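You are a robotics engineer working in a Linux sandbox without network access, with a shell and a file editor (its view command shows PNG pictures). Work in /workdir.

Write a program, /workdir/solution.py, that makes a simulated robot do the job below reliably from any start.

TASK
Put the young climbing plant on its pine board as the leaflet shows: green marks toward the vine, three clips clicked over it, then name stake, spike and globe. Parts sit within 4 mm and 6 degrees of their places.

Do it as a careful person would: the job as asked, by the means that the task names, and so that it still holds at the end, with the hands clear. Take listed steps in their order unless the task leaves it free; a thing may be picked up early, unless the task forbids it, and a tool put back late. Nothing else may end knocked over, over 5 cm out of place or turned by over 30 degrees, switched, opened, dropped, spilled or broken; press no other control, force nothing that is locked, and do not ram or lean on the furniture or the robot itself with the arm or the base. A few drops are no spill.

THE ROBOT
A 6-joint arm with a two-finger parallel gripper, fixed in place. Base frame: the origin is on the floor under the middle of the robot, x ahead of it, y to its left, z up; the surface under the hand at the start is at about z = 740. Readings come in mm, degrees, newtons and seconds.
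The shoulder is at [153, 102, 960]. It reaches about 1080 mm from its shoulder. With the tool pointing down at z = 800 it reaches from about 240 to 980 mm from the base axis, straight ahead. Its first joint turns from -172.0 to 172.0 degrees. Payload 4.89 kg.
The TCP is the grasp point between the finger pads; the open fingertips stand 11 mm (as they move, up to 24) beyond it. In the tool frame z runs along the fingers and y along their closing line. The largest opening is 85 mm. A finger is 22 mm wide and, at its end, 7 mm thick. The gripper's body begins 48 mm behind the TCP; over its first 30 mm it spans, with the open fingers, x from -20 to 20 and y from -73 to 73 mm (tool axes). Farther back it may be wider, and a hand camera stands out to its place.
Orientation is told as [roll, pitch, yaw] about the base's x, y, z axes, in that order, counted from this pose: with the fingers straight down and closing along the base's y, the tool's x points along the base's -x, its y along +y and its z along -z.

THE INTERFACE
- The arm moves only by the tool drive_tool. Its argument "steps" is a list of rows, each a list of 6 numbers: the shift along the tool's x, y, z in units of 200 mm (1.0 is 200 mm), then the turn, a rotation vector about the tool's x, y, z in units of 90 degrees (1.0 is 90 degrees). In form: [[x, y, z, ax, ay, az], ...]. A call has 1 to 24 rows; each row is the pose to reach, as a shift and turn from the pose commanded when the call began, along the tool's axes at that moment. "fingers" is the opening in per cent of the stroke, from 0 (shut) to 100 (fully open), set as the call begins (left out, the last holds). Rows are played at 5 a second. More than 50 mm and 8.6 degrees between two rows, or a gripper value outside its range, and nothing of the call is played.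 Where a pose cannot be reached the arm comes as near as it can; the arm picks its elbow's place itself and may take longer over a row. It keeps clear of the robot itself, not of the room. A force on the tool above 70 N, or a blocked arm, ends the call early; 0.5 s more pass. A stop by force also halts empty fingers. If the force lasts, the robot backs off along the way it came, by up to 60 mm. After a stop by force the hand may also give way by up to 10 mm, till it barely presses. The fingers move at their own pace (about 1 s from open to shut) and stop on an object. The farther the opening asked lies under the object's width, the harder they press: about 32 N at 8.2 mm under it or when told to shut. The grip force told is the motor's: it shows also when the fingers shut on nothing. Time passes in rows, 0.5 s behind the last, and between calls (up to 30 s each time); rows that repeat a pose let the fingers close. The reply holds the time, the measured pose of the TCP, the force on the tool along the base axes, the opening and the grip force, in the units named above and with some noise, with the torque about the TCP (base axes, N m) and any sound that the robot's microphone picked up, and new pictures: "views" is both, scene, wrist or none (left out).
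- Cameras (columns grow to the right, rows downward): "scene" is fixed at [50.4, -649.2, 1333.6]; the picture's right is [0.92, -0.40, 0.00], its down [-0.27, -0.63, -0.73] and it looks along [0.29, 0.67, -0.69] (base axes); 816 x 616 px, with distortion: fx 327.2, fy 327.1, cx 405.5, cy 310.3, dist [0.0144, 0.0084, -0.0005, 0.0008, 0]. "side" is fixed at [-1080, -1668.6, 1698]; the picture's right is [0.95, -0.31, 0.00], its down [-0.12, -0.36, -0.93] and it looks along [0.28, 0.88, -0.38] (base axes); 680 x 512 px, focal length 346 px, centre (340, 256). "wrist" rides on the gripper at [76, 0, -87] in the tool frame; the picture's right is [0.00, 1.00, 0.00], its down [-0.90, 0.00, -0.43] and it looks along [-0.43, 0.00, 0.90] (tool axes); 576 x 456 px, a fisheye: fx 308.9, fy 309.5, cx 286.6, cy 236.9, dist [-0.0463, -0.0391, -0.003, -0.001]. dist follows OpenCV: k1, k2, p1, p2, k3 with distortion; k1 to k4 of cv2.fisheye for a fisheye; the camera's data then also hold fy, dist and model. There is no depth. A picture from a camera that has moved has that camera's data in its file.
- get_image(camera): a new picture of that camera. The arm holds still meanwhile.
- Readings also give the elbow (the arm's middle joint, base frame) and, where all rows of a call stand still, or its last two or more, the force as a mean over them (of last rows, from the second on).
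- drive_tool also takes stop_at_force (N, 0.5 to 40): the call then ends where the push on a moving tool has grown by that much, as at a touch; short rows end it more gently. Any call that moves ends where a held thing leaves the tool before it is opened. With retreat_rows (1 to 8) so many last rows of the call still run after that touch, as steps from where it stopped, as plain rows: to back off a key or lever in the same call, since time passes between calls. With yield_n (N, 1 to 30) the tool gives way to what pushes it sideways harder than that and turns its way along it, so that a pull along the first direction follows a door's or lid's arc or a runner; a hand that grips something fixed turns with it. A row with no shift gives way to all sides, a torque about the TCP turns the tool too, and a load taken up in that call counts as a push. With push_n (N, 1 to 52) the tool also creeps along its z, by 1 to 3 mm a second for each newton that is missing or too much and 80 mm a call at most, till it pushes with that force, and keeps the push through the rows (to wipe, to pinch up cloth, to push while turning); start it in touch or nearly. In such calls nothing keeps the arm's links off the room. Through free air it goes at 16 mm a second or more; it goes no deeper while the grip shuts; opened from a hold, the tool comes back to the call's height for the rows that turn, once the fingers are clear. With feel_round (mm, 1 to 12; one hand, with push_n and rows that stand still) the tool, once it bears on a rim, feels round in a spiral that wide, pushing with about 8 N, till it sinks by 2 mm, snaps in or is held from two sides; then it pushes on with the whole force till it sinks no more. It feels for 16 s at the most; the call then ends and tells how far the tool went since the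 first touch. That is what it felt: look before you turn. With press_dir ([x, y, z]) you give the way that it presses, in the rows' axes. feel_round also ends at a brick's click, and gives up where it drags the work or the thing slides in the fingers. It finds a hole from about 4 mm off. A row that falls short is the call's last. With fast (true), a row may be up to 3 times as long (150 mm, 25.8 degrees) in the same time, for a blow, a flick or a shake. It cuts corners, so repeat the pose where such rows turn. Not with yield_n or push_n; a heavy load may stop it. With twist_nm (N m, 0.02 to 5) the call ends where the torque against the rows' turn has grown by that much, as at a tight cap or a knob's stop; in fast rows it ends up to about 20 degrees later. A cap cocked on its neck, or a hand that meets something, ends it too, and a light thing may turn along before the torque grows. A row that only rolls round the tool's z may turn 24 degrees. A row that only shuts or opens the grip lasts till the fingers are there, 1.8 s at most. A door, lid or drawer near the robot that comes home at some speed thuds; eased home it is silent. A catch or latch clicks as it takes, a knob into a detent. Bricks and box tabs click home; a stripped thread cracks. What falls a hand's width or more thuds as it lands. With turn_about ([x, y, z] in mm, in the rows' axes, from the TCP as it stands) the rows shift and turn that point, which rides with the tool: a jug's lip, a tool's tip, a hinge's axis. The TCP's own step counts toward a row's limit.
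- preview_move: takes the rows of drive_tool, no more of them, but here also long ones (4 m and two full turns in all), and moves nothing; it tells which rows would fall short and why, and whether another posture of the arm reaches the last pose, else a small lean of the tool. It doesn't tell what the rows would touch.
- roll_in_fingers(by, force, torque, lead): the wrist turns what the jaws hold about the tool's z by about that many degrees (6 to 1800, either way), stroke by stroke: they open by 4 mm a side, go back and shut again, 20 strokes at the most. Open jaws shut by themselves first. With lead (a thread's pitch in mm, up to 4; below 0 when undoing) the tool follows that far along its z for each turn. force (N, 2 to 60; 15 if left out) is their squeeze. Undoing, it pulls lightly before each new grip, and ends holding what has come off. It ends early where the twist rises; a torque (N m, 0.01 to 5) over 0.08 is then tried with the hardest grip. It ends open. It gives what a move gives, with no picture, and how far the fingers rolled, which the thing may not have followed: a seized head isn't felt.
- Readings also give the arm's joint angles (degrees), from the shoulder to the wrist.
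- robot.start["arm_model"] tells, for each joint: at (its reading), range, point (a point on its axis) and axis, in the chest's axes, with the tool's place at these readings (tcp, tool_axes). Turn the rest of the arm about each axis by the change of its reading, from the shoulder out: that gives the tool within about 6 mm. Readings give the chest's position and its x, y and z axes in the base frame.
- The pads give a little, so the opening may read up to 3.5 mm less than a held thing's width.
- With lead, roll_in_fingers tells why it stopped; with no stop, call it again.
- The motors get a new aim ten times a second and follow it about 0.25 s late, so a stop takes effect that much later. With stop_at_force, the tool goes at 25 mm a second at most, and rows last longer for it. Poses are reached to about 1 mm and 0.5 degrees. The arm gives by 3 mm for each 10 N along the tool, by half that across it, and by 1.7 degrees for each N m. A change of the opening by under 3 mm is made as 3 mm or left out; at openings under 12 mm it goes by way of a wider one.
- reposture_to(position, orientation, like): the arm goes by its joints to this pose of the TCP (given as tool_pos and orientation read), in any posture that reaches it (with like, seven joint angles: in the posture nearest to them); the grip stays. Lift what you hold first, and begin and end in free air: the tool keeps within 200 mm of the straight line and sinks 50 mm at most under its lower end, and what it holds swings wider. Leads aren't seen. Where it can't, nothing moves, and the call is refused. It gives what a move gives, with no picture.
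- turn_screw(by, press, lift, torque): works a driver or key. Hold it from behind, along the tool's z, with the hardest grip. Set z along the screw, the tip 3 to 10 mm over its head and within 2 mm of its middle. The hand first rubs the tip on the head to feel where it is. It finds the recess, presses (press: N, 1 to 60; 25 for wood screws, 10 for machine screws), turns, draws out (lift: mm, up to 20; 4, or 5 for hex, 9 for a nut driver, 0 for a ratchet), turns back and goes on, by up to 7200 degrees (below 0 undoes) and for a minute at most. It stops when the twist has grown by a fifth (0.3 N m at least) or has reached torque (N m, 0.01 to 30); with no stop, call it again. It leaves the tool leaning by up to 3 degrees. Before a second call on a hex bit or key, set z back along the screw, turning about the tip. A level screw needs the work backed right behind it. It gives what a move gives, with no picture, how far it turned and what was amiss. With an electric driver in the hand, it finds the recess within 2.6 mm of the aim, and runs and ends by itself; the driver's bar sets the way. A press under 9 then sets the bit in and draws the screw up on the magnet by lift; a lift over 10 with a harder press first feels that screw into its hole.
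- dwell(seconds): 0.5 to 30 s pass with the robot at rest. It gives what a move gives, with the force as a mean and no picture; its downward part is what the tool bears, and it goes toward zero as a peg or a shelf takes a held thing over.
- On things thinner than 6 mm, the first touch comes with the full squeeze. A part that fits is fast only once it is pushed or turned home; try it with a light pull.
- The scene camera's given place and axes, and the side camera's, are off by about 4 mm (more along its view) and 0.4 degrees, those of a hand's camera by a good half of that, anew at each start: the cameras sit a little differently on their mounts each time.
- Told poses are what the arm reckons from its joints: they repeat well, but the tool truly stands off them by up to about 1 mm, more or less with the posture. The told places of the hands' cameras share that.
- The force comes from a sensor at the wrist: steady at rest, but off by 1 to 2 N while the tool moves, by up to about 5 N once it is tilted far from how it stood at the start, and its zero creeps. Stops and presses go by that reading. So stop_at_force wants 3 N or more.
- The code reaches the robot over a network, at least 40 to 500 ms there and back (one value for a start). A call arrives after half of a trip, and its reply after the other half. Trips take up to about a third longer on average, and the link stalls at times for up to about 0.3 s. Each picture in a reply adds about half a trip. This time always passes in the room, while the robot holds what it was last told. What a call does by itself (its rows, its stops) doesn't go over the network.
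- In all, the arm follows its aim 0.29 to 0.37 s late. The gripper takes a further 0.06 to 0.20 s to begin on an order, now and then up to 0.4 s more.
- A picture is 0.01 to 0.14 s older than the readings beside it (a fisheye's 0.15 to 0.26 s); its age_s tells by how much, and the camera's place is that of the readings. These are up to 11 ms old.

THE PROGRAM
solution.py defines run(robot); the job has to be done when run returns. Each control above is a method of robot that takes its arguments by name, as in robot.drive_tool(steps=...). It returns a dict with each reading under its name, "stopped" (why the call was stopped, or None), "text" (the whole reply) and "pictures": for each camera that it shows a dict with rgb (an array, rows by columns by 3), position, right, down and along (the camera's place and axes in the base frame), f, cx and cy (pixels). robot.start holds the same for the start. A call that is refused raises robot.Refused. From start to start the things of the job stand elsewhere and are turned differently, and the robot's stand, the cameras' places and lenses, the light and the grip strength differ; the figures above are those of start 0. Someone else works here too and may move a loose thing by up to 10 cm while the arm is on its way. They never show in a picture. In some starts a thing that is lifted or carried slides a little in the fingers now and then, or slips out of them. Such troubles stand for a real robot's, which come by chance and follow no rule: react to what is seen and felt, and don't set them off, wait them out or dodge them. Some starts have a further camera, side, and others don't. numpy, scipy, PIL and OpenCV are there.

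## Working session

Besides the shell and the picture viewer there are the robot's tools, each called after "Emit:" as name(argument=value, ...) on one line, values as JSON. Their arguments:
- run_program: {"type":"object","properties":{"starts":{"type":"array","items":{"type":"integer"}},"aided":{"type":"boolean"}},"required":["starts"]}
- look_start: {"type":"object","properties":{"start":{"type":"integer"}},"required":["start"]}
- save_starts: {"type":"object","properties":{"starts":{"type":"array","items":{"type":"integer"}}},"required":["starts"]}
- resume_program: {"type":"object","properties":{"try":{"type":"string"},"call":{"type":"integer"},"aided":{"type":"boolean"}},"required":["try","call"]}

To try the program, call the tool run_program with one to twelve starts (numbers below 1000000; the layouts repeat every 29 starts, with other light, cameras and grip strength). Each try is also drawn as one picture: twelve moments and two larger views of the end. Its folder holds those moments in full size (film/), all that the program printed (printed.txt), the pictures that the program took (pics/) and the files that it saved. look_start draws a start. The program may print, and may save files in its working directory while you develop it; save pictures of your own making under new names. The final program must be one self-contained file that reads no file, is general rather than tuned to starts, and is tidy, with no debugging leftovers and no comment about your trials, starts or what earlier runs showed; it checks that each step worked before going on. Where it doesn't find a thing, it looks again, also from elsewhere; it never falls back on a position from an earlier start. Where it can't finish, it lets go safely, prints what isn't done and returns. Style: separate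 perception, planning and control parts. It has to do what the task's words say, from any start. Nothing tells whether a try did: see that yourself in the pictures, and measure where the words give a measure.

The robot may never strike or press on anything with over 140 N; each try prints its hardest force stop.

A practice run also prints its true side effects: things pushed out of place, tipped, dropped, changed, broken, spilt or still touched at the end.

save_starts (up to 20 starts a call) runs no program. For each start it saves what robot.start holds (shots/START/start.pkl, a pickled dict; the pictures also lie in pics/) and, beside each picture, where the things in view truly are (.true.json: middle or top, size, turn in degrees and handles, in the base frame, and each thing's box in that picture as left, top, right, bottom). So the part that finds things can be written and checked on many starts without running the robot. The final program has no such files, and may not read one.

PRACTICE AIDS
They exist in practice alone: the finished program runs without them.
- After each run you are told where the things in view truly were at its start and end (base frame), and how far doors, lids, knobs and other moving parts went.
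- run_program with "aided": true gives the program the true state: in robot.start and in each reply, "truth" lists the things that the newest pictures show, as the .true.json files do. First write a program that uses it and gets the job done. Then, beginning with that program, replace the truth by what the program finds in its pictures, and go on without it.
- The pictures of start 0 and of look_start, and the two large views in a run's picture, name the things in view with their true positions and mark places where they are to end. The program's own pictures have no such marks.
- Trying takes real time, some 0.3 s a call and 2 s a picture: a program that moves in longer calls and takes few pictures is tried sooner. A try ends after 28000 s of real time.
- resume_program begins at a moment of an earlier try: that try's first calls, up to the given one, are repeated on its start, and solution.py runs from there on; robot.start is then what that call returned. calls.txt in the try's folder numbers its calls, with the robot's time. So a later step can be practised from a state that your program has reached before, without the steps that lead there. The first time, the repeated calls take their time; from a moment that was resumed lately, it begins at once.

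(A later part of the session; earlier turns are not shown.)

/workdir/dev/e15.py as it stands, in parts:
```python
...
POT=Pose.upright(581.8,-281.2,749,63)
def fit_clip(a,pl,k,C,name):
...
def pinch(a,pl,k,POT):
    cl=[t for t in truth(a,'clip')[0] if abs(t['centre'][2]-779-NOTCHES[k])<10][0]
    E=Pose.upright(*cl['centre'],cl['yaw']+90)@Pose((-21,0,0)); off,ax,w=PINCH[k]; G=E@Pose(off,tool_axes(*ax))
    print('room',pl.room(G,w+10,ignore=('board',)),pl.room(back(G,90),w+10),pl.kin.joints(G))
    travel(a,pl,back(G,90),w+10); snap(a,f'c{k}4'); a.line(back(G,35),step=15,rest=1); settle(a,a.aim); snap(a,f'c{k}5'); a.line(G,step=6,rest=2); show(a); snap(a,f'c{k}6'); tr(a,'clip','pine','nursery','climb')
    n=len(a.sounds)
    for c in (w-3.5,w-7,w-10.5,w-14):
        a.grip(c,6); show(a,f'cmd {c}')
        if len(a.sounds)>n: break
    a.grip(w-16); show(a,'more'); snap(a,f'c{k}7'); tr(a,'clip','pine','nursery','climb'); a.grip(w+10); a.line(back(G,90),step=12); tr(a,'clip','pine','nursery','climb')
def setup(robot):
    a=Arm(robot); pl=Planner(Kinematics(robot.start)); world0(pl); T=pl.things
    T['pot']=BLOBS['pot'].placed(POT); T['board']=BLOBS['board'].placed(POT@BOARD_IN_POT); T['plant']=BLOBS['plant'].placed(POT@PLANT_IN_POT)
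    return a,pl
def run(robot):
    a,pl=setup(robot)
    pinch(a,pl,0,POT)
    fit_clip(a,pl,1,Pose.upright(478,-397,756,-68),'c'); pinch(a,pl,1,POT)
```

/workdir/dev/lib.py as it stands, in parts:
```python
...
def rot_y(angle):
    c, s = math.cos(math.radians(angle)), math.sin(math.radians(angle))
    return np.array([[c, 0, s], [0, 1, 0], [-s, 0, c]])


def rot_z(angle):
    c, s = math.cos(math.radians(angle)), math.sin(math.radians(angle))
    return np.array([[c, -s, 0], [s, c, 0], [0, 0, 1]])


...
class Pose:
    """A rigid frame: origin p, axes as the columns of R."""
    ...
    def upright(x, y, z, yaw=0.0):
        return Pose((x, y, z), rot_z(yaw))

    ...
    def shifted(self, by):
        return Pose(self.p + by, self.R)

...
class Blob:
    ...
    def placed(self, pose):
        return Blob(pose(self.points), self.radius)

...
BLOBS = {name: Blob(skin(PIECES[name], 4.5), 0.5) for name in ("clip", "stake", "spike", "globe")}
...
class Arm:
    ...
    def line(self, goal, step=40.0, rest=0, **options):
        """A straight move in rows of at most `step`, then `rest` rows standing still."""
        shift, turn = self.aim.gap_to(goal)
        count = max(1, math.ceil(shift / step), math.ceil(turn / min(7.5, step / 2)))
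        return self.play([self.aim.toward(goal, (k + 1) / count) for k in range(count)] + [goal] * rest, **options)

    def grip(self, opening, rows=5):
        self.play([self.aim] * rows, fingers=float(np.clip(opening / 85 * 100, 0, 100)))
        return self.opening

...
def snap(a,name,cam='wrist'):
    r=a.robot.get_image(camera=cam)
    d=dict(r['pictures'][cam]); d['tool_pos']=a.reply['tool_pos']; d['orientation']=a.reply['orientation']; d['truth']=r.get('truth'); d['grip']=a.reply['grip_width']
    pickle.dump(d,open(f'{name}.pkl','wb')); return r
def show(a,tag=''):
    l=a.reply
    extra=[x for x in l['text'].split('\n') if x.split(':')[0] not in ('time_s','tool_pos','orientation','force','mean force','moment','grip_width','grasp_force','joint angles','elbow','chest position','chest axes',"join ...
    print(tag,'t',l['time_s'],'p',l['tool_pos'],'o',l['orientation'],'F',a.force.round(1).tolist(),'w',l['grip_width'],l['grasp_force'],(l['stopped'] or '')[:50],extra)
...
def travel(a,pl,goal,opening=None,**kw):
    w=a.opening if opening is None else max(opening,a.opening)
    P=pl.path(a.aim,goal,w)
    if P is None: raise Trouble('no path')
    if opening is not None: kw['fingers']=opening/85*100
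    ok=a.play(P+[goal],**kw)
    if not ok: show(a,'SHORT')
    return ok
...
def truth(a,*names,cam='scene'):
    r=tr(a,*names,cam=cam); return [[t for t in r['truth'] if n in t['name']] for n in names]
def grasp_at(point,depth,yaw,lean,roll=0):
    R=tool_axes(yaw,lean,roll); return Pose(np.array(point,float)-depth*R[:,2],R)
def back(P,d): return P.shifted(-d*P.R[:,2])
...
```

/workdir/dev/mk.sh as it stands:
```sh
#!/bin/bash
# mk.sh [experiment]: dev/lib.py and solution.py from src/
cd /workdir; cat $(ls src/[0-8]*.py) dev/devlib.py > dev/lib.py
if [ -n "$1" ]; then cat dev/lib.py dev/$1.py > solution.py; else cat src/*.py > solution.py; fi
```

View /workdir/v/b.png

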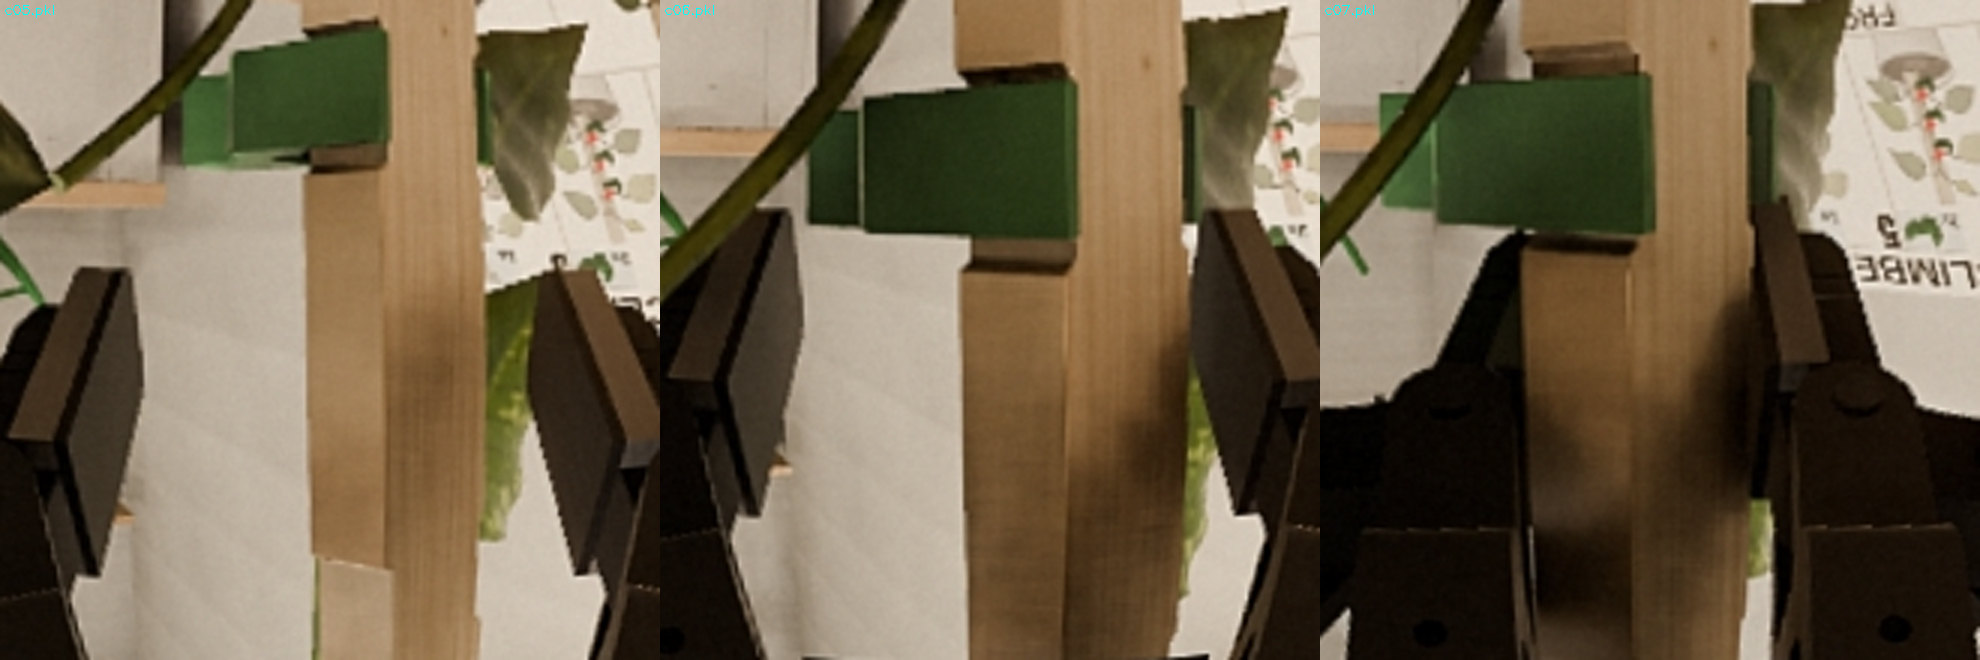

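```bash
cd /workdir; tail -3 runs/022_start0/calls.txt; python3 - <<'EOF'
s=open('dev/e15.py').read()
s=s[:s.index('def run(')].replace('back(G,90)','back(G,90 if k!=1 else 55)')
open('dev/e16.py','w').write(s+'''def run(robot):
    a,pl=setup(robot); T=pl.things
    pinch(a,pl,1,POT)
    C=Pose((366,-449,754.3),rot_z(-2)@rot_y(-22)); g=grasp_at((-12,0,2.5),23.5,0,0); pl.floor=740
    travel(a,pl,back(C@g,60),26); snap(a,'t0'); a.line(C@g,step=8,rest=1); a.grip(0,6); show(a); a.line(a.aim.shifted(Z*50),step=15)
    C=Pose.upright(470,-420,756,40); a.line((C@g).shifted(Z*50)); a.line((C@g).shifted(Z*1.5),step=10,rest=1); a.grip(26); a.line(a.aim.shifted(Z*50)); pl.floor=749
    t=[t for t in truth(a,'clip')[0] if t['centre'][2]<800][0]; print(t)
    fit_clip(a,pl,2,Pose.upright(*t['centre'],t['yaw']+90),'c'); pinch(a,pl,2,POT)
''')
EOF
dev/mk.sh e16
```

```text
127 276.3 s get_image
128 276.5 s get_image
129 276.8 s get_image
```

Emit:
resume_program(try="runs/022_start0", call=128, aided=true)

```text
start 0: the program crashed; ended at 401 s after 59 calls; force stops 1, the hardest at 70 N; side effects: none; picture: runs/023_start0/film.png
truly, at the start (base frame, mm): filled nursery pot middle [581.0, -280.0, 811.0], turned -91.0 degrees; notched pine board middle [431.0, -66.0, 767.0], turned -1.0 degrees; young climbing plant middle [580.0, -30.0, 918.0], turned -91.0 degrees; white name stake middle [435.0, -627.0, 797.0], turned -91.0 degrees; clay watering spike middle [668.0, -480.0, 788.0], turned 149.0 degrees; blue watering globe middle [529.0, -553.0, 797.0], turned -31.0 degrees; green vine clip middle [478.0, -397.0, 756.0], turned -158.0 degrees; green vine clip middle [482.0, -483.0, 756.0], turned -44.0 degrees; green vine clip middle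 [366.0, -449.0, 754.0], turned -92.0 degrees; staking kit board middle [536.0, -279.0, 761.0], turned -91.0 degrees; staking leaflet middle [905.0, -414.0, 873.0], turned -104.0 degrees
truly, at the end (base frame, mm): filled nursery pot middle [582.0, -280.0, 811.0], turned -27.0 degrees; notched pine board middle [596.0, -254.0, 979.0], turned -27.0 degrees; young climbing plant middle [579.0, -287.0, 980.0], turned -28.0 degrees; white name stake middle [434.0, -627.0, 797.0], turned -91.0 degrees; clay watering spike middle [668.0, -480.0, 788.0], turned 149.0 degrees; blue watering globe middle [529.0, -553.0, 797.0], turned -31.0 degrees; green vine clip middle [590.0, -265.0, 994.0], turned -27.0 degrees; green vine clip middle [590.0, -265.0, 924.0], turned -27.0 degrees; green vine clip middle [637.0, -557.0, 756.0], turned 27.0 degrees; staking kit board middle [536.0, -279.0, 761.0], turned -91.0 degrees; staking leaflet middle [905.0, -414.0, 873.0], turned -104.0 degrees
truly, parts that move: mailer right front ear turns from 90 (shut) to 0 (open) degrees: -0 at the start, -0 to -0 on the way, -0 at the end; mailer front wall turns from 90 (shut) to 0 (open) degrees: 0 at the start, 0 to 0 on the way, 0 at the end; mailer right outer wall turns from 90 (shut) to 0 (open) degrees: -0 at the start, -0 to -0 on the way, -0 at the end; mailer right inner wall turns from 90 (shut) to 0 (open) degrees: 0 at the start, 0 to 0 on the way, 0 at the end; mailer left front ear turns from 90 (shut) to 0 (open) degrees: -0 at the start, -0 to -0 on the way, -0 at the end
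 -2.8] w 12.0 31.6  ['stops so far: 1, the hardest at 70 N']
(-3.2, -15.5, 12) t 385.6 p [582.5, -309.1, 1084.0] o [0.3, -44.7, 74.8] F [-0.6, -2.9, -3.1] w 12.0 31.5  ['stops so far: 1, the hardest at 70 N']
(-3.2, -11.5, 12) t 387.0 p [578.4, -307.4, 1083.8] o [0.3, -44.7, 74.8] F [-0.6, -2.8, -3.2] w 12.0 31.8  ['stops so far: 1, the hardest at 70 N']
(-3.2, -11.5, 6) t 388.9 p [574.9, -304.6, 1083.7] o [0.4, -44.8, 68.7] F [-0.4, -3.0, -3.2] w 12.0 31.3  ['stops so far: 1, the hardest at 70 N']
(-3.2, -11.8, 0) t 390.7 p [570.2, -300.8, 1083.6] o [0.1, -44.9, 62.8] F [-0.4, -3.5, -3.3] w 12.0 31.3  ['stops so far: 1, the hardest at 70 N']
(0, -13.3, 0) t 392.1 p [573.3, -298.9, 1083.4] o [0.1, -44.9, 62.8] F [-0.6, -3.4, -3.2] w 12.0 32.0  ['stops so far: 1, the hardest at 70 N']
(6.7, -13.3, 0) t 393.6 p [575.8, -293.3, 1083.3] o [0.1, -44.8, 62.8] F [-1.3, -4.8, -3.4] w 12.0 32.4  ['stops so far: 1, the hardest at 70 N']
(9, -13.3, 0) t 395.0 p [576.6, -290.8, 1083.6] o [0.0, -44.9, 62.8] F [-1.4, -4.9, -3.5] w 12.0 31.5  ['stops so far: 1, the hardest at 70 N']
(11, -13.3, 0) t 396.6 p [578.0, -289.3, 1083.5] o [0.1, -44.8, 62.8] F [-1.5, -4.8, -3.5] w 12.0 32.3  ['stops so far: 1, the hardest at 70 N']
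   truth [('clip', [596.0, -256.0, 995.0], -27.0, 87), ('clip', [594.0, -259.0, 925.0], -27.0, 87), ('clip', [592.0, -263.0, 1064.0], -27.0, 113), ('board', [601.0, -245.0, 980.0], -27.0, 87), ('pot', [583.0, -279.0, 813.0], -27.0, 2)]
   truth [('clip', [590.0, -265.0, 994.0], -27.0, 90), ('clip', [590.0, -265.0, 924.0], -27.0, 90), ('board', [596.0, -254.0, 979.0], -27.0, 90), ('pot', [582.0, -280.0, 811.0], -27.0, 0), ('plant', [579.0, -287.0, 980.0], -28.0, 0)]
   truth [('clip', [590.0, -265.0, 994.0], -27.0, 90), ('clip', [590.0, -265.0, 924.0], -27.0, 90)]
Traceback (most recent call last):
  File "solution.py", line 709, in run
    fit_clip(a,pl,2,Pose.upright(*t['centre'],t['yaw']+90),'c'); pinch(a,pl,2,POT)
                                                                 ~~~~~^^^^^^^^^^^^
  File "solution.py", line 689, in pinch
    cl=[t for t in truth(a,'clip')[0] if abs(t['centre'][2]-779-NOTCHES[k])<10][0]
       ~~~~~~~~~~~~~~~~~~~~~~~~~~~~~~~~~~~~~~~~~~~~~~~~~~~~~~~~~~~~~~~~~~~~~~~~^^^
IndexError: list index out of range
```

```bash
cd /workdir; cut -c1-300 runs/023_start0/printed.txt | grep -v '^(';tail -1 runs/023_start0/calls.txt
```

```text
   truth [('clip', [590.0, -264.0, 994.0], -27.0, 89), ('clip', [590.0, -264.0, 924.0], -27.0, 89)]
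room 13.261682764958124 13.74014486396533 [-29.26056054  42.20543317 126.28977156 259.58761896 113.73560172
  21.56024042]
 t 312.9 p [587.2, -253.1, 994.7] o [92.4, -68.3, -145.2] F [-3.1, 0.6, -4.7] w 63.9 0.0  []
   truth [('clip', [590.0, -264.0, 994.0], -27.0, 89), ('clip', [590.0, -264.0, 924.0], -27.0, 89), ('board', [597.0, -252.0, 979.0], -27.0, 89), ('pot', [582.0, -281.0, 811.0], -27.0, 0), ('plant', [579.0, -287.0, 980.0], -27.0, 0)]
cmd 49.9 t 315.9 p [587.1, -253.2, 994.9] o [92.5, -68.4, -145.3] F [-3.5, 0.4, -4.2] w 53.1 7.3  []
cmd 46.4 t 322.6 p [586.7, -253.5, 994.9] o [93.0, -68.3, -145.7] F [-3.9, 0.2, -5.7] w 52.0 13.4  ['heard: snap']
more t 329.2 p [586.8, -253.6, 994.7] o [92.3, -68.3, -145.1] F [-4.3, -0.6, -6.0] w 51.5 29.6  []
   truth [('clip', [590.0, -264.0, 994.0], -25.0, 89), ('clip', [590.0, -265.0, 924.0], -27.0, 90), ('board', [596.0, -253.0, 979.0], -27.0, 90), ('pot', [582.0, -281.0, 811.0], -27.0, 0), ('plant', [579.0, -287.0, 980.0], -27.0, 0)]
   truth [('clip', [590.0, -266.0, 994.0], -27.0, 90), ('clip', [590.0, -266.0, 924.0], -27.0, 90), ('board', [596.0, -254.0, 979.0], -27.0, 90), ('pot', [582.0, -281.0, 811.0], -27.0, 0), ('plant', [579.0, -287.0, 980.0], -27.0, 0)]
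 t 355.2 p [343.0, -448.4, 778.1] o [0.2, -22.2, -2.1] F [-5.5, 1.4, 9.4] w 0.0 24.9 stopped in row 1: the force on the tool passed its ['stops so far: 1, the hardest at 70 N']
   truth [('clip', [590.0, -266.0, 994.0], -27.0, 90), ('clip', [590.0, -266.0, 924.0], -27.0, 90)]
{'name': 'green vine clip', 'centre': [367.0, -450.0, 755.0], 'size': [33.0, 14.0, 42.0], 'yaw': -91.0, 'tilt': 112, 'foot_top_z': [740.0, 769.0]}
grasp t 373.4 p [337.3, -449.7, 773.8] o [0.0, -45.1, -0.9] F [-0.7, -3.6, -2.2] w 12.0 31.7  ['stops so far: 1, the hardest at 70 N']
   truth [('board', [596.0, -254.0, 979.0], -27.0, 90)]
   truth [('clip', [596.0, -256.0, 995.0], -27.0, 87), ('clip', [594.0, -259.0, 925.0], -27.0, 87), ('clip', [592.0, -263.0, 1064.0], -27.0, 113), ('board', [601.0, -245.0, 980.0], -27.0, 87), ('pot', [583.0, -279.0, 813.0], -27.0, 2)]
   truth [('clip', [590.0, -265.0, 994.0], -27.0, 90), ('clip', [590.0, -265.0, 924.0], -27.0, 90), ('board', [596.0, -254.0, 979.0], -27.0, 90), ('pot', [582.0, -280.0, 811.0], -27.0, 0), ('plant', [579.0, -287.0, 980.0], -28.0, 0)]
   truth [('clip', [590.0, -265.0, 994.0], -27.0, 90), ('clip', [590.0, -265.0, 924.0], -27.0, 90)]
Traceback (most recent call last):
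  File "solution.py", line 709, in run
    fit_clip(a,pl,2,Pose.upright(*t['centre'],t['yaw']+90),'c'); pinch(a,pl,2,POT)
                                                                 ~~~~~^^^^^^^^^^^^
  File "solution.py", line 689, in pinch
    cl=[t for t in truth(a,'clip')[0] if abs(t['centre'][2]-779-NOTCHES[k])<10][0]
       ~~~~~~~~~~~~~~~~~~~~~~~~~~~~~~~~~~~~~~~~~~~~~~~~~~~~~~~~~~~~~~~~~~~~~~~~^^^
IndexError: list index out of range
187 401.3 s get_image
```

```bash
cd /workdir
python3 - <<'EOF'
s=open('dev/e16.py').read()
s=s[:s.index('def run(')]
open('dev/e17.py','w').write(s+'''def run(robot):
    a,pl=setup(robot); T=pl.things
    T['globe']=BLOBS['globe'].placed(Pose((529,-553,749))); T['spike']=BLOBS['spike'].placed(Pose((668,-480,749)))
    fit_clip(a,pl,2,Pose.upright(637,-557,756,117),'c'); pinch(a,pl,2,POT)
''')
EOF
dev/mk.sh e17
```

```text
(no output)
```

Emit:
resume_program(try="runs/023_start0", call=187, aided=true)

```text
start 0: the program crashed; ended at 401 s after 0 calls; force stops 1, the hardest at 70 N; side effects: none; picture: runs/024_start0/film.png
truly, at the start (base frame, mm): filled nursery pot middle [581.0, -280.0, 811.0], turned -91.0 degrees; notched pine board middle [431.0, -66.0, 767.0], turned -1.0 degrees; young climbing plant middle [580.0, -30.0, 918.0], turned -91.0 degrees; white name stake middle [435.0, -627.0, 797.0], turned -91.0 degrees; clay watering spike middle [668.0, -480.0, 788.0], turned 149.0 degrees; blue watering globe middle [529.0, -553.0, 797.0], turned -31.0 degrees; green vine clip middle [478.0, -397.0, 756.0], turned -158.0 degrees; green vine clip middle [482.0, -483.0, 756.0], turned -44.0 degrees; green vine clip middle [366.0, -449.0, 754.0], turned -92.0 degrees; staking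 kit board middle [536.0, -279.0, 761.0], turned -91.0 degrees; staking leaflet middle [905.0, -414.0, 873.0], turned -104.0 degrees
truly, at the end (base frame, mm): filled nursery pot middle [582.0, -280.0, 811.0], turned -27.0 degrees; notched pine board middle [596.0, -254.0, 979.0], turned -27.0 degrees; young climbing plant middle [579.0, -287.0, 980.0], turned -28.0 degrees; white name stake middle [434.0, -627.0, 797.0], turned -91.0 degrees; clay watering spike middle [668.0, -480.0, 788.0], turned 149.0 degrees; blue watering globe middle [529.0, -553.0, 797.0], turned -31.0 degrees; green vine clip middle [590.0, -265.0, 994.0], turned -27.0 degrees; green vine clip middle [590.0, -265.0, 924.0], turned -27.0 degrees; green vine clip middle [637.0, -557.0, 756.0], turned 27.0 degrees; staking kit board middle [536.0, -279.0, 761.0], turned -91.0 degrees; staking leaflet middle [905.0, -414.0, 873.0], turned -104.0 degrees
truly, parts that move: mailer left front ear turns from 90 (shut) to 0 (open) degrees: -0 at the start, -0 to -0 on the way, -0 at the end; mailer right front ear turns from 90 (shut) to 0 (open) degrees: -0 at the start, -0 to -0 on the way, -0 at the end; mailer front wall turns from 90 (shut) to 0 (open) degrees: 0 at the start, 0 to 0 on the way, 0 at the end; mailer right inner wall turns from 90 (shut) to 0 (open) degrees: 0 at the start, 0 to 0 on the way, 0 at the end; mailer right outer wall turns from 90 (shut) to 0 (open) degrees: -0 at the start, -0 to -0 on the way, -0 at the end
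Traceback (most recent call last):
  File "solution.py", line 705, in run
    fit_clip(a,pl,2,Pose.upright(637,-557,756,117),'c'); pinch(a,pl,2,POT)
    ~~~~~~~~^^^^^^^^^^^^^^^^^^^^^^^^^^^^^^^^^^^^^^^^^^^
  File "solution.py", line 680, in fit_clip
    travel(a,pl,back(C@g,60),26); snap(a,f'c{k}0'); a.line(back(C@g,12)); settle(a,a.aim); a.line(C@g,step=6,rest=1); a.grip(0,6); show(a,'grasp')
    ~~~~~~^^^^^^^^^^^^^^^^^^^^^^
  File "solution.py", line 642, in travel
    if P is None: raise Trouble('no path')
                  ^^^^^^^^^^^^^^^^^^^^^^^^
<run_path>.Trouble: no path
```

```bash
cd /workdir; sed "s/'stops so far: 1, the hardest at 70 N'//" runs/024_start0/printed.txt | cut -c1-330;tail -1 runs/024_start0/calls.txt
```

```text
Traceback (most recent call last):
  File "solution.py", line 705, in run
    fit_clip(a,pl,2,Pose.upright(637,-557,756,117),'c'); pinch(a,pl,2,POT)
    ~~~~~~~~^^^^^^^^^^^^^^^^^^^^^^^^^^^^^^^^^^^^^^^^^^^
  File "solution.py", line 680, in fit_clip
    travel(a,pl,back(C@g,60),26); snap(a,f'c{k}0'); a.line(back(C@g,12)); settle(a,a.aim); a.line(C@g,step=6,rest=1); a.grip(0,6); show(a,'grasp')
    ~~~~~~^^^^^^^^^^^^^^^^^^^^^^
  File "solution.py", line 642, in travel
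    if P is None: raise Trouble('no path')
                  ^^^^^^^^^^^^^^^^^^^^^^^^
<run_path>.Trouble: no path
187 401.3 s get_image
```

```bash
cd /workdir; sed -n 138,152p runs/023_start0/calls.txt; python3 - <<'EOF'
s=open('dev/e16.py').read()
s=s.replace("    pinch(a,pl,1,POT)\n","").replace("g=grasp_at((-12,0,2.5),23.5,0,0)","g=grasp_at((-14,0,1.5),23.5,0,23)")
open('dev/e17.py','w').write(s)
EOF
dev/mk.sh e17
```

```text
138 310.5 s get_image
139 312.9 s drive_tool
140 313.1 s get_image
141 313.4 s get_image
142 315.9 s drive_tool
143 322.6 s drive_tool
144 329.2 s drive_tool
145 329.4 s get_image
146 329.6 s get_image
147 331.7 s drive_tool
148 333.5 s drive_tool
149 333.7 s get_image
150 348.1 s drive_tool
151 350.9 s drive_tool
152 351.1 s get_image
```

Emit:
resume_program(try="runs/023_start0", call=149, aided=true)

```text
start 0: the program ran to its end; ended at 445 s after 55 calls; force stops 0; side effects: none; picture: runs/025_start0/film.png
truly, at the start (base frame, mm): filled nursery pot middle [581.0, -280.0, 811.0], turned -91.0 degrees; notched pine board middle [431.0, -66.0, 767.0], turned -1.0 degrees; young climbing plant middle [580.0, -30.0, 918.0], turned -91.0 degrees; white name stake middle [435.0, -627.0, 797.0], turned -91.0 degrees; clay watering spike middle [668.0, -480.0, 788.0], turned 149.0 degrees; blue watering globe middle [529.0, -553.0, 797.0], turned -31.0 degrees; green vine clip middle [478.0, -397.0, 756.0], turned -158.0 degrees; green vine clip middle [482.0, -483.0, 756.0], turned -44.0 degrees; green vine clip middle [366.0, -449.0, 754.0], turned -92.0 degrees; staking kit board middle [536.0, -279.0, 761.0], turned -91.0 degrees; staking leaflet middle [905.0, -414.0, 873.0], turned -104.0 degrees
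truly, at the end (base frame, mm): filled nursery pot middle [582.0, -281.0, 811.0], turned -27.0 degrees; notched pine board middle [595.0, -254.0, 979.0], turned -27.0 degrees; young climbing plant middle [580.0, -287.0, 980.0], turned -27.0 degrees; white name stake middle [434.0, -627.0, 797.0], turned -91.0 degrees; clay watering spike middle [669.0, -480.0, 788.0], turned 149.0 degrees; blue watering globe middle [530.0, -553.0, 797.0], turned -31.0 degrees; green vine clip middle [589.0, -266.0, 994.0], turned -27.0 degrees; green vine clip middle [589.0, -266.0, 924.0], turned -27.0 degrees; green vine clip middle [589.0, -266.0, 1064.0], turned -27.0 degrees; staking kit board middle [536.0, -279.0, 761.0], turned -91.0 degrees
truly, parts that move: mailer left front ear turns from 90 (shut) to 0 (open) degrees: -0 at the start, -0 to -0 on the way, -0 at the end; mailer right front ear turns from 90 (shut) to 0 (open) degrees: -0 at the start, -0 to -0 on the way, -0 at the end; mailer front wall turns from 90 (shut) to 0 (open) degrees: 0 at the start, 0 to 0 on the way, 0 at the end; mailer right inner wall turns from 90 (shut) to 0 (open) degrees: 0 at the start, 0 to 0 on the way, 0 at the end; mailer right outer wall turns from 90 (shut) to 0 (open) degrees: -0 at the start, -0 to -0 on the way, -0 at the end
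62.9] F [-0.3, -3.2, -3.2] w 12.0 31.9  []
(0, -13.3, 0) t 397.8 p [573.2, -298.6, 1082.8] o [0.0, -45.1, 62.9] F [-0.7, -3.4, -3.3] w 12.0 31.7  []
(6.7, -13.3, 0) t 399.4 p [576.1, -292.1, 1082.7] o [0.0, -45.1, 62.9] F [-0.7, -3.8, -3.3] w 12.0 31.6  []
(9, -13.3, 0) t 400.8 p [577.7, -290.8, 1082.6] o [0.0, -45.1, 62.9] F [-0.7, -3.8, -3.2] w 12.0 31.8  []
(11, -13.3, 0) t 402.2 p [578.5, -288.9, 1082.7] o [0.0, -45.1, 62.9] F [-0.9, -3.6, -3.2] w 12.0 31.6  []
   truth [('clip', [592.0, -262.0, 994.0], -27.0, 89), ('clip', [591.0, -263.0, 924.0], -27.0, 89), ('clip', [592.0, -262.0, 1065.0], -27.0, 90), ('board', [598.0, -251.0, 979.0], -27.0, 89), ('pot', [582.0, -281.0, 811.0], -27.0, 0)]
   truth [('clip', [592.0, -262.0, 994.0], -27.0, 89), ('clip', [591.0, -264.0, 924.0], -27.0, 89), ('clip', [591.0, -263.0, 1064.0], -27.0, 89), ('board', [597.0, -251.0, 979.0], -27.0, 89), ('pot', [582.0, -281.0, 811.0], -27.0, 0), ('plant', [580.0, -287.0, 980.0], -27.0, 0)]
   truth [('clip', [592.0, -262.0, 994.0], -27.0, 89), ('clip', [591.0, -264.0, 924.0], -27.0, 89), ('clip', [591.0, -263.0, 1064.0], -27.0, 89)]
room 10.308821865868602 34.60511917542826 [-23.82941072  19.67998732 123.7581688  211.48432268 128.55257979
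 -11.89807571]
 t 423.0 p [592.6, -252.5, 1066.6] o [-55.2, -59.5, -5.4] F [-2.4, 1.5, -3.5] w 63.9 0.1  []
   truth [('clip', [592.0, -262.0, 994.0], -27.0, 89), ('clip', [591.0, -264.0, 924.0], -27.0, 89), ('clip', [591.0, -263.0, 1064.0], -27.0, 89), ('board', [597.0, -251.0, 979.0], -27.0, 89), ('pot', [582.0, -281.0, 811.0], -27.0, 0), ('plant', [580.0, -287.0, 980.0], -27.0, 0)]
cmd 50.3 t 425.9 p [592.1, -253.5, 1066.9] o [-55.1, -59.6, -5.5] F [-2.3, 1.6, -3.2] w 53.1 4.9  []
cmd 46.8 t 432.7 p [592.1, -253.4, 1067.3] o [-54.7, -59.8, -5.8] F [-2.1, 1.7, -1.3] w 52.0 11.7  ['heard: snap']
more t 439.3 p [592.6, -252.9, 1067.3] o [-54.5, -60.0, -6.0] F [-1.8, 2.1, 0.1] w 52.0 29.4  []
   truth [('clip', [591.0, -263.0, 994.0], -26.0, 89), ('clip', [590.0, -264.0, 924.0], -26.0, 89), ('clip', [592.0, -262.0, 1064.0], -25.0, 90), ('board', [596.0, -251.0, 979.0], -26.0, 89), ('pot', [582.0, -281.0, 811.0], -27.0, 0), ('plant', [580.0, -287.0, 980.0], -27.0, 0)]
   truth [('clip', [589.0, -266.0, 994.0], -27.0, 90), ('clip', [589.0, -266.0, 924.0], -27.0, 90), ('clip', [589.0, -266.0, 1064.0], -27.0, 90), ('board', [595.0, -254.0, 979.0], -27.0, 90), ('pot', [582.0, -281.0, 811.0], -27.0, 0), ('plant', [580.0, -287.0, 980.0], -27.0, 0)]
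```

```bash
cd /workdir; cat runs/025_start0/printed.txt | cut -c1-330;tail -1 runs/025_start0/calls.txt
```

```text
 t 360.7 p [334.3, -447.2, 767.7] o [-0.1, -45.5, -2.2] F [-7.4, -3.8, 5.0] w 12.0 31.9  []
   truth [('clip', [590.0, -266.0, 994.0], -27.0, 90), ('clip', [590.0, -266.0, 924.0], -27.0, 90)]
{'name': 'green vine clip', 'centre': [473.0, -418.0, 756.0], 'size': [33.0, 14.0, 42.0], 'yaw': -51.0, 'tilt': 90, 'foot_top_z': [749.0, 763.0]}
grasp t 379.2 p [450.5, -435.8, 774.0] o [0.0, -45.2, 38.9] F [-0.1, -4.4, -2.1] w 12.0 32.0  []
   truth [('board', [596.0, -254.0, 979.0], -27.0, 90)]
(-12, -15.5, 12) t 389.6 p [578.3, -316.4, 1082.9] o [-0.1, -44.9, 75.0] F [-1.1, -2.6, -3.0] w 12.0 32.1  []
(-3.2, -15.5, 12) t 391.4 p [582.4, -309.3, 1083.3] o [-0.2, -44.9, 75.0] F [-0.5, -3.2, -3.0] w 12.0 32.0  []
(-3.2, -11.5, 12) t 392.8 p [579.2, -307.0, 1083.0] o [-0.1, -44.9, 75.0] F [-0.3, -2.8, -3.1] w 12.0 30.9  []
(-3.2, -11.5, 6) t 394.6 p [574.0, -304.1, 1083.2] o [0.0, -45.0, 68.9] F [-0.3, -3.1, -3.1] w 12.0 31.9  []
(-3.2, -11.8, 0) t 396.4 p [570.2, -300.5, 1082.9] o [0.0, -45.1, 62.9] F [-0.3, -3.2, -3.2] w 12.0 31.9  []
(0, -13.3, 0) t 397.8 p [573.2, -298.6, 1082.8] o [0.0, -45.1, 62.9] F [-0.7, -3.4, -3.3] w 12.0 31.7  []
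(6.7, -13.3, 0) t 399.4 p [576.1, -292.1, 1082.7] o [0.0, -45.1, 62.9] F [-0.7, -3.8, -3.3] w 12.0 31.6  []
(9, -13.3, 0) t 400.8 p [577.7, -290.8, 1082.6] o [0.0, -45.1, 62.9] F [-0.7, -3.8, -3.2] w 12.0 31.8  []
(11, -13.3, 0) t 402.2 p [578.5, -288.9, 1082.7] o [0.0, -45.1, 62.9] F [-0.9, -3.6, -3.2] w 12.0 31.6  []
   truth [('clip', [592.0, -262.0, 994.0], -27.0, 89), ('clip', [591.0, -263.0, 924.0], -27.0, 89), ('clip', [592.0, -262.0, 1065.0], -27.0, 90), ('board', [598.0, -251.0, 979.0], -27.0, 89), ('pot', [582.0, -281.0, 811.0], -27.0, 0)]
   truth [('clip', [592.0, -262.0, 994.0], -27.0, 89), ('clip', [591.0, -264.0, 924.0], -27.0, 89), ('clip', [591.0, -263.0, 1064.0], -27.0, 89), ('board', [597.0, -251.0, 979.0], -27.0, 89), ('pot', [582.0, -281.0, 811.0], -27.0, 0), ('plant', [580.0, -287.0, 980.0], -27.0, 0)]
   truth [('clip', [592.0, -262.0, 994.0], -27.0, 89), ('clip', [591.0, -264.0, 924.0], -27.0, 89), ('clip', [591.0, -263.0, 1064.0], -27.0, 89)]
room 10.308821865868602 34.60511917542826 [-23.82941072  19.67998732 123.7581688  211.48432268 128.55257979
 -11.89807571]
 t 423.0 p [592.6, -252.5, 1066.6] o [-55.2, -59.5, -5.4] F [-2.4, 1.5, -3.5] w 63.9 0.1  []
   truth [('clip', [592.0, -262.0, 994.0], -27.0, 89), ('clip', [591.0, -264.0, 924.0], -27.0, 89), ('clip', [591.0, -263.0, 1064.0], -27.0, 89), ('board', [597.0, -251.0, 979.0], -27.0, 89), ('pot', [582.0, -281.0, 811.0], -27.0, 0), ('plant', [580.0, -287.0, 980.0], -27.0, 0)]
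cmd 50.3 t 425.9 p [592.1, -253.5, 1066.9] o [-55.1, -59.6, -5.5] F [-2.3, 1.6, -3.2] w 53.1 4.9  []
cmd 46.8 t 432.7 p [592.1, -253.4, 1067.3] o [-54.7, -59.8, -5.8] F [-2.1, 1.7, -1.3] w 52.0 11.7  ['heard: snap']
more t 439.3 p [592.6, -252.9, 1067.3] o [-54.5, -60.0, -6.0] F [-1.8, 2.1, 0.1] w 52.0 29.4  []
   truth [('clip', [591.0, -263.0, 994.0], -26.0, 89), ('clip', [590.0, -264.0, 924.0], -26.0, 89), ('clip', [592.0, -262.0, 1064.0], -25.0, 90), ('board', [596.0, -251.0, 979.0], -26.0, 89), ('pot', [582.0, -281.0, 811.0], -27.0, 0), ('plant', [580.0, -287.0, 980.0], -27.0, 0)]
   truth [('clip', [589.0, -266.0, 994.0], -27.0, 90), ('clip', [589.0, -266.0, 924.0], -27.0, 90), ('clip', [589.0, -266.0, 1064.0], -27.0, 90), ('board', [595.0, -254.0, 979.0], -27.0, 90), ('pot', [582.0, -281.0, 811.0], -27.0, 0), ('plant', [580.0, -287.0, 980.0], -27.0, 0)]
204 444.6 s get_image
```

```bash
cd /workdir && ls && ls src dev runs && wc -l src/*.py dev/devlib.py
```

```text
dev
pics
runs
shots
solution.py
src
start0
v
dev:
base.py
cal1.py
cam0.py
carve.py
carved.npz
devlib.py
e1.py
e10.py
e11.py
e12.py
e13.py
e14.py
e15.py
e16.py
e17.py
e2.py
e3.py
e4.py
e5.py
e6.py
e7.py
e8.py
e9.py
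fake.py
lib.py
ls.py
ls2.py
m.py
meas.py
meas2.py
meas3.py
meas4.py
mk.sh
mount0.npy
pairs.pkl
pinch.py
pinch2.py
pinch3.py
pp.py
t1.py
t2.py
t3.py
t4.py

runs:
003_start0
004_start0
005_start0
006_start0
007_start0
008_start0
009_start0
010_start0
011_start0
012_start0
013_start0
014_start0
015_start0
016_start0
017_start0
018_start0
019_start0
020_start0
021_start0
022_start0
023_start0
024_start0
025_start0

src:
10_geometry.py
20_parts.py
40_arm.py
45_world.py
60_control.py
  181 src/10_geometry.py
   84 src/20_parts.py
  146 src/40_arm.py
  155 src/45_world.py
   55 src/60_control.py
   51 dev/devlib.py
  672 total
```

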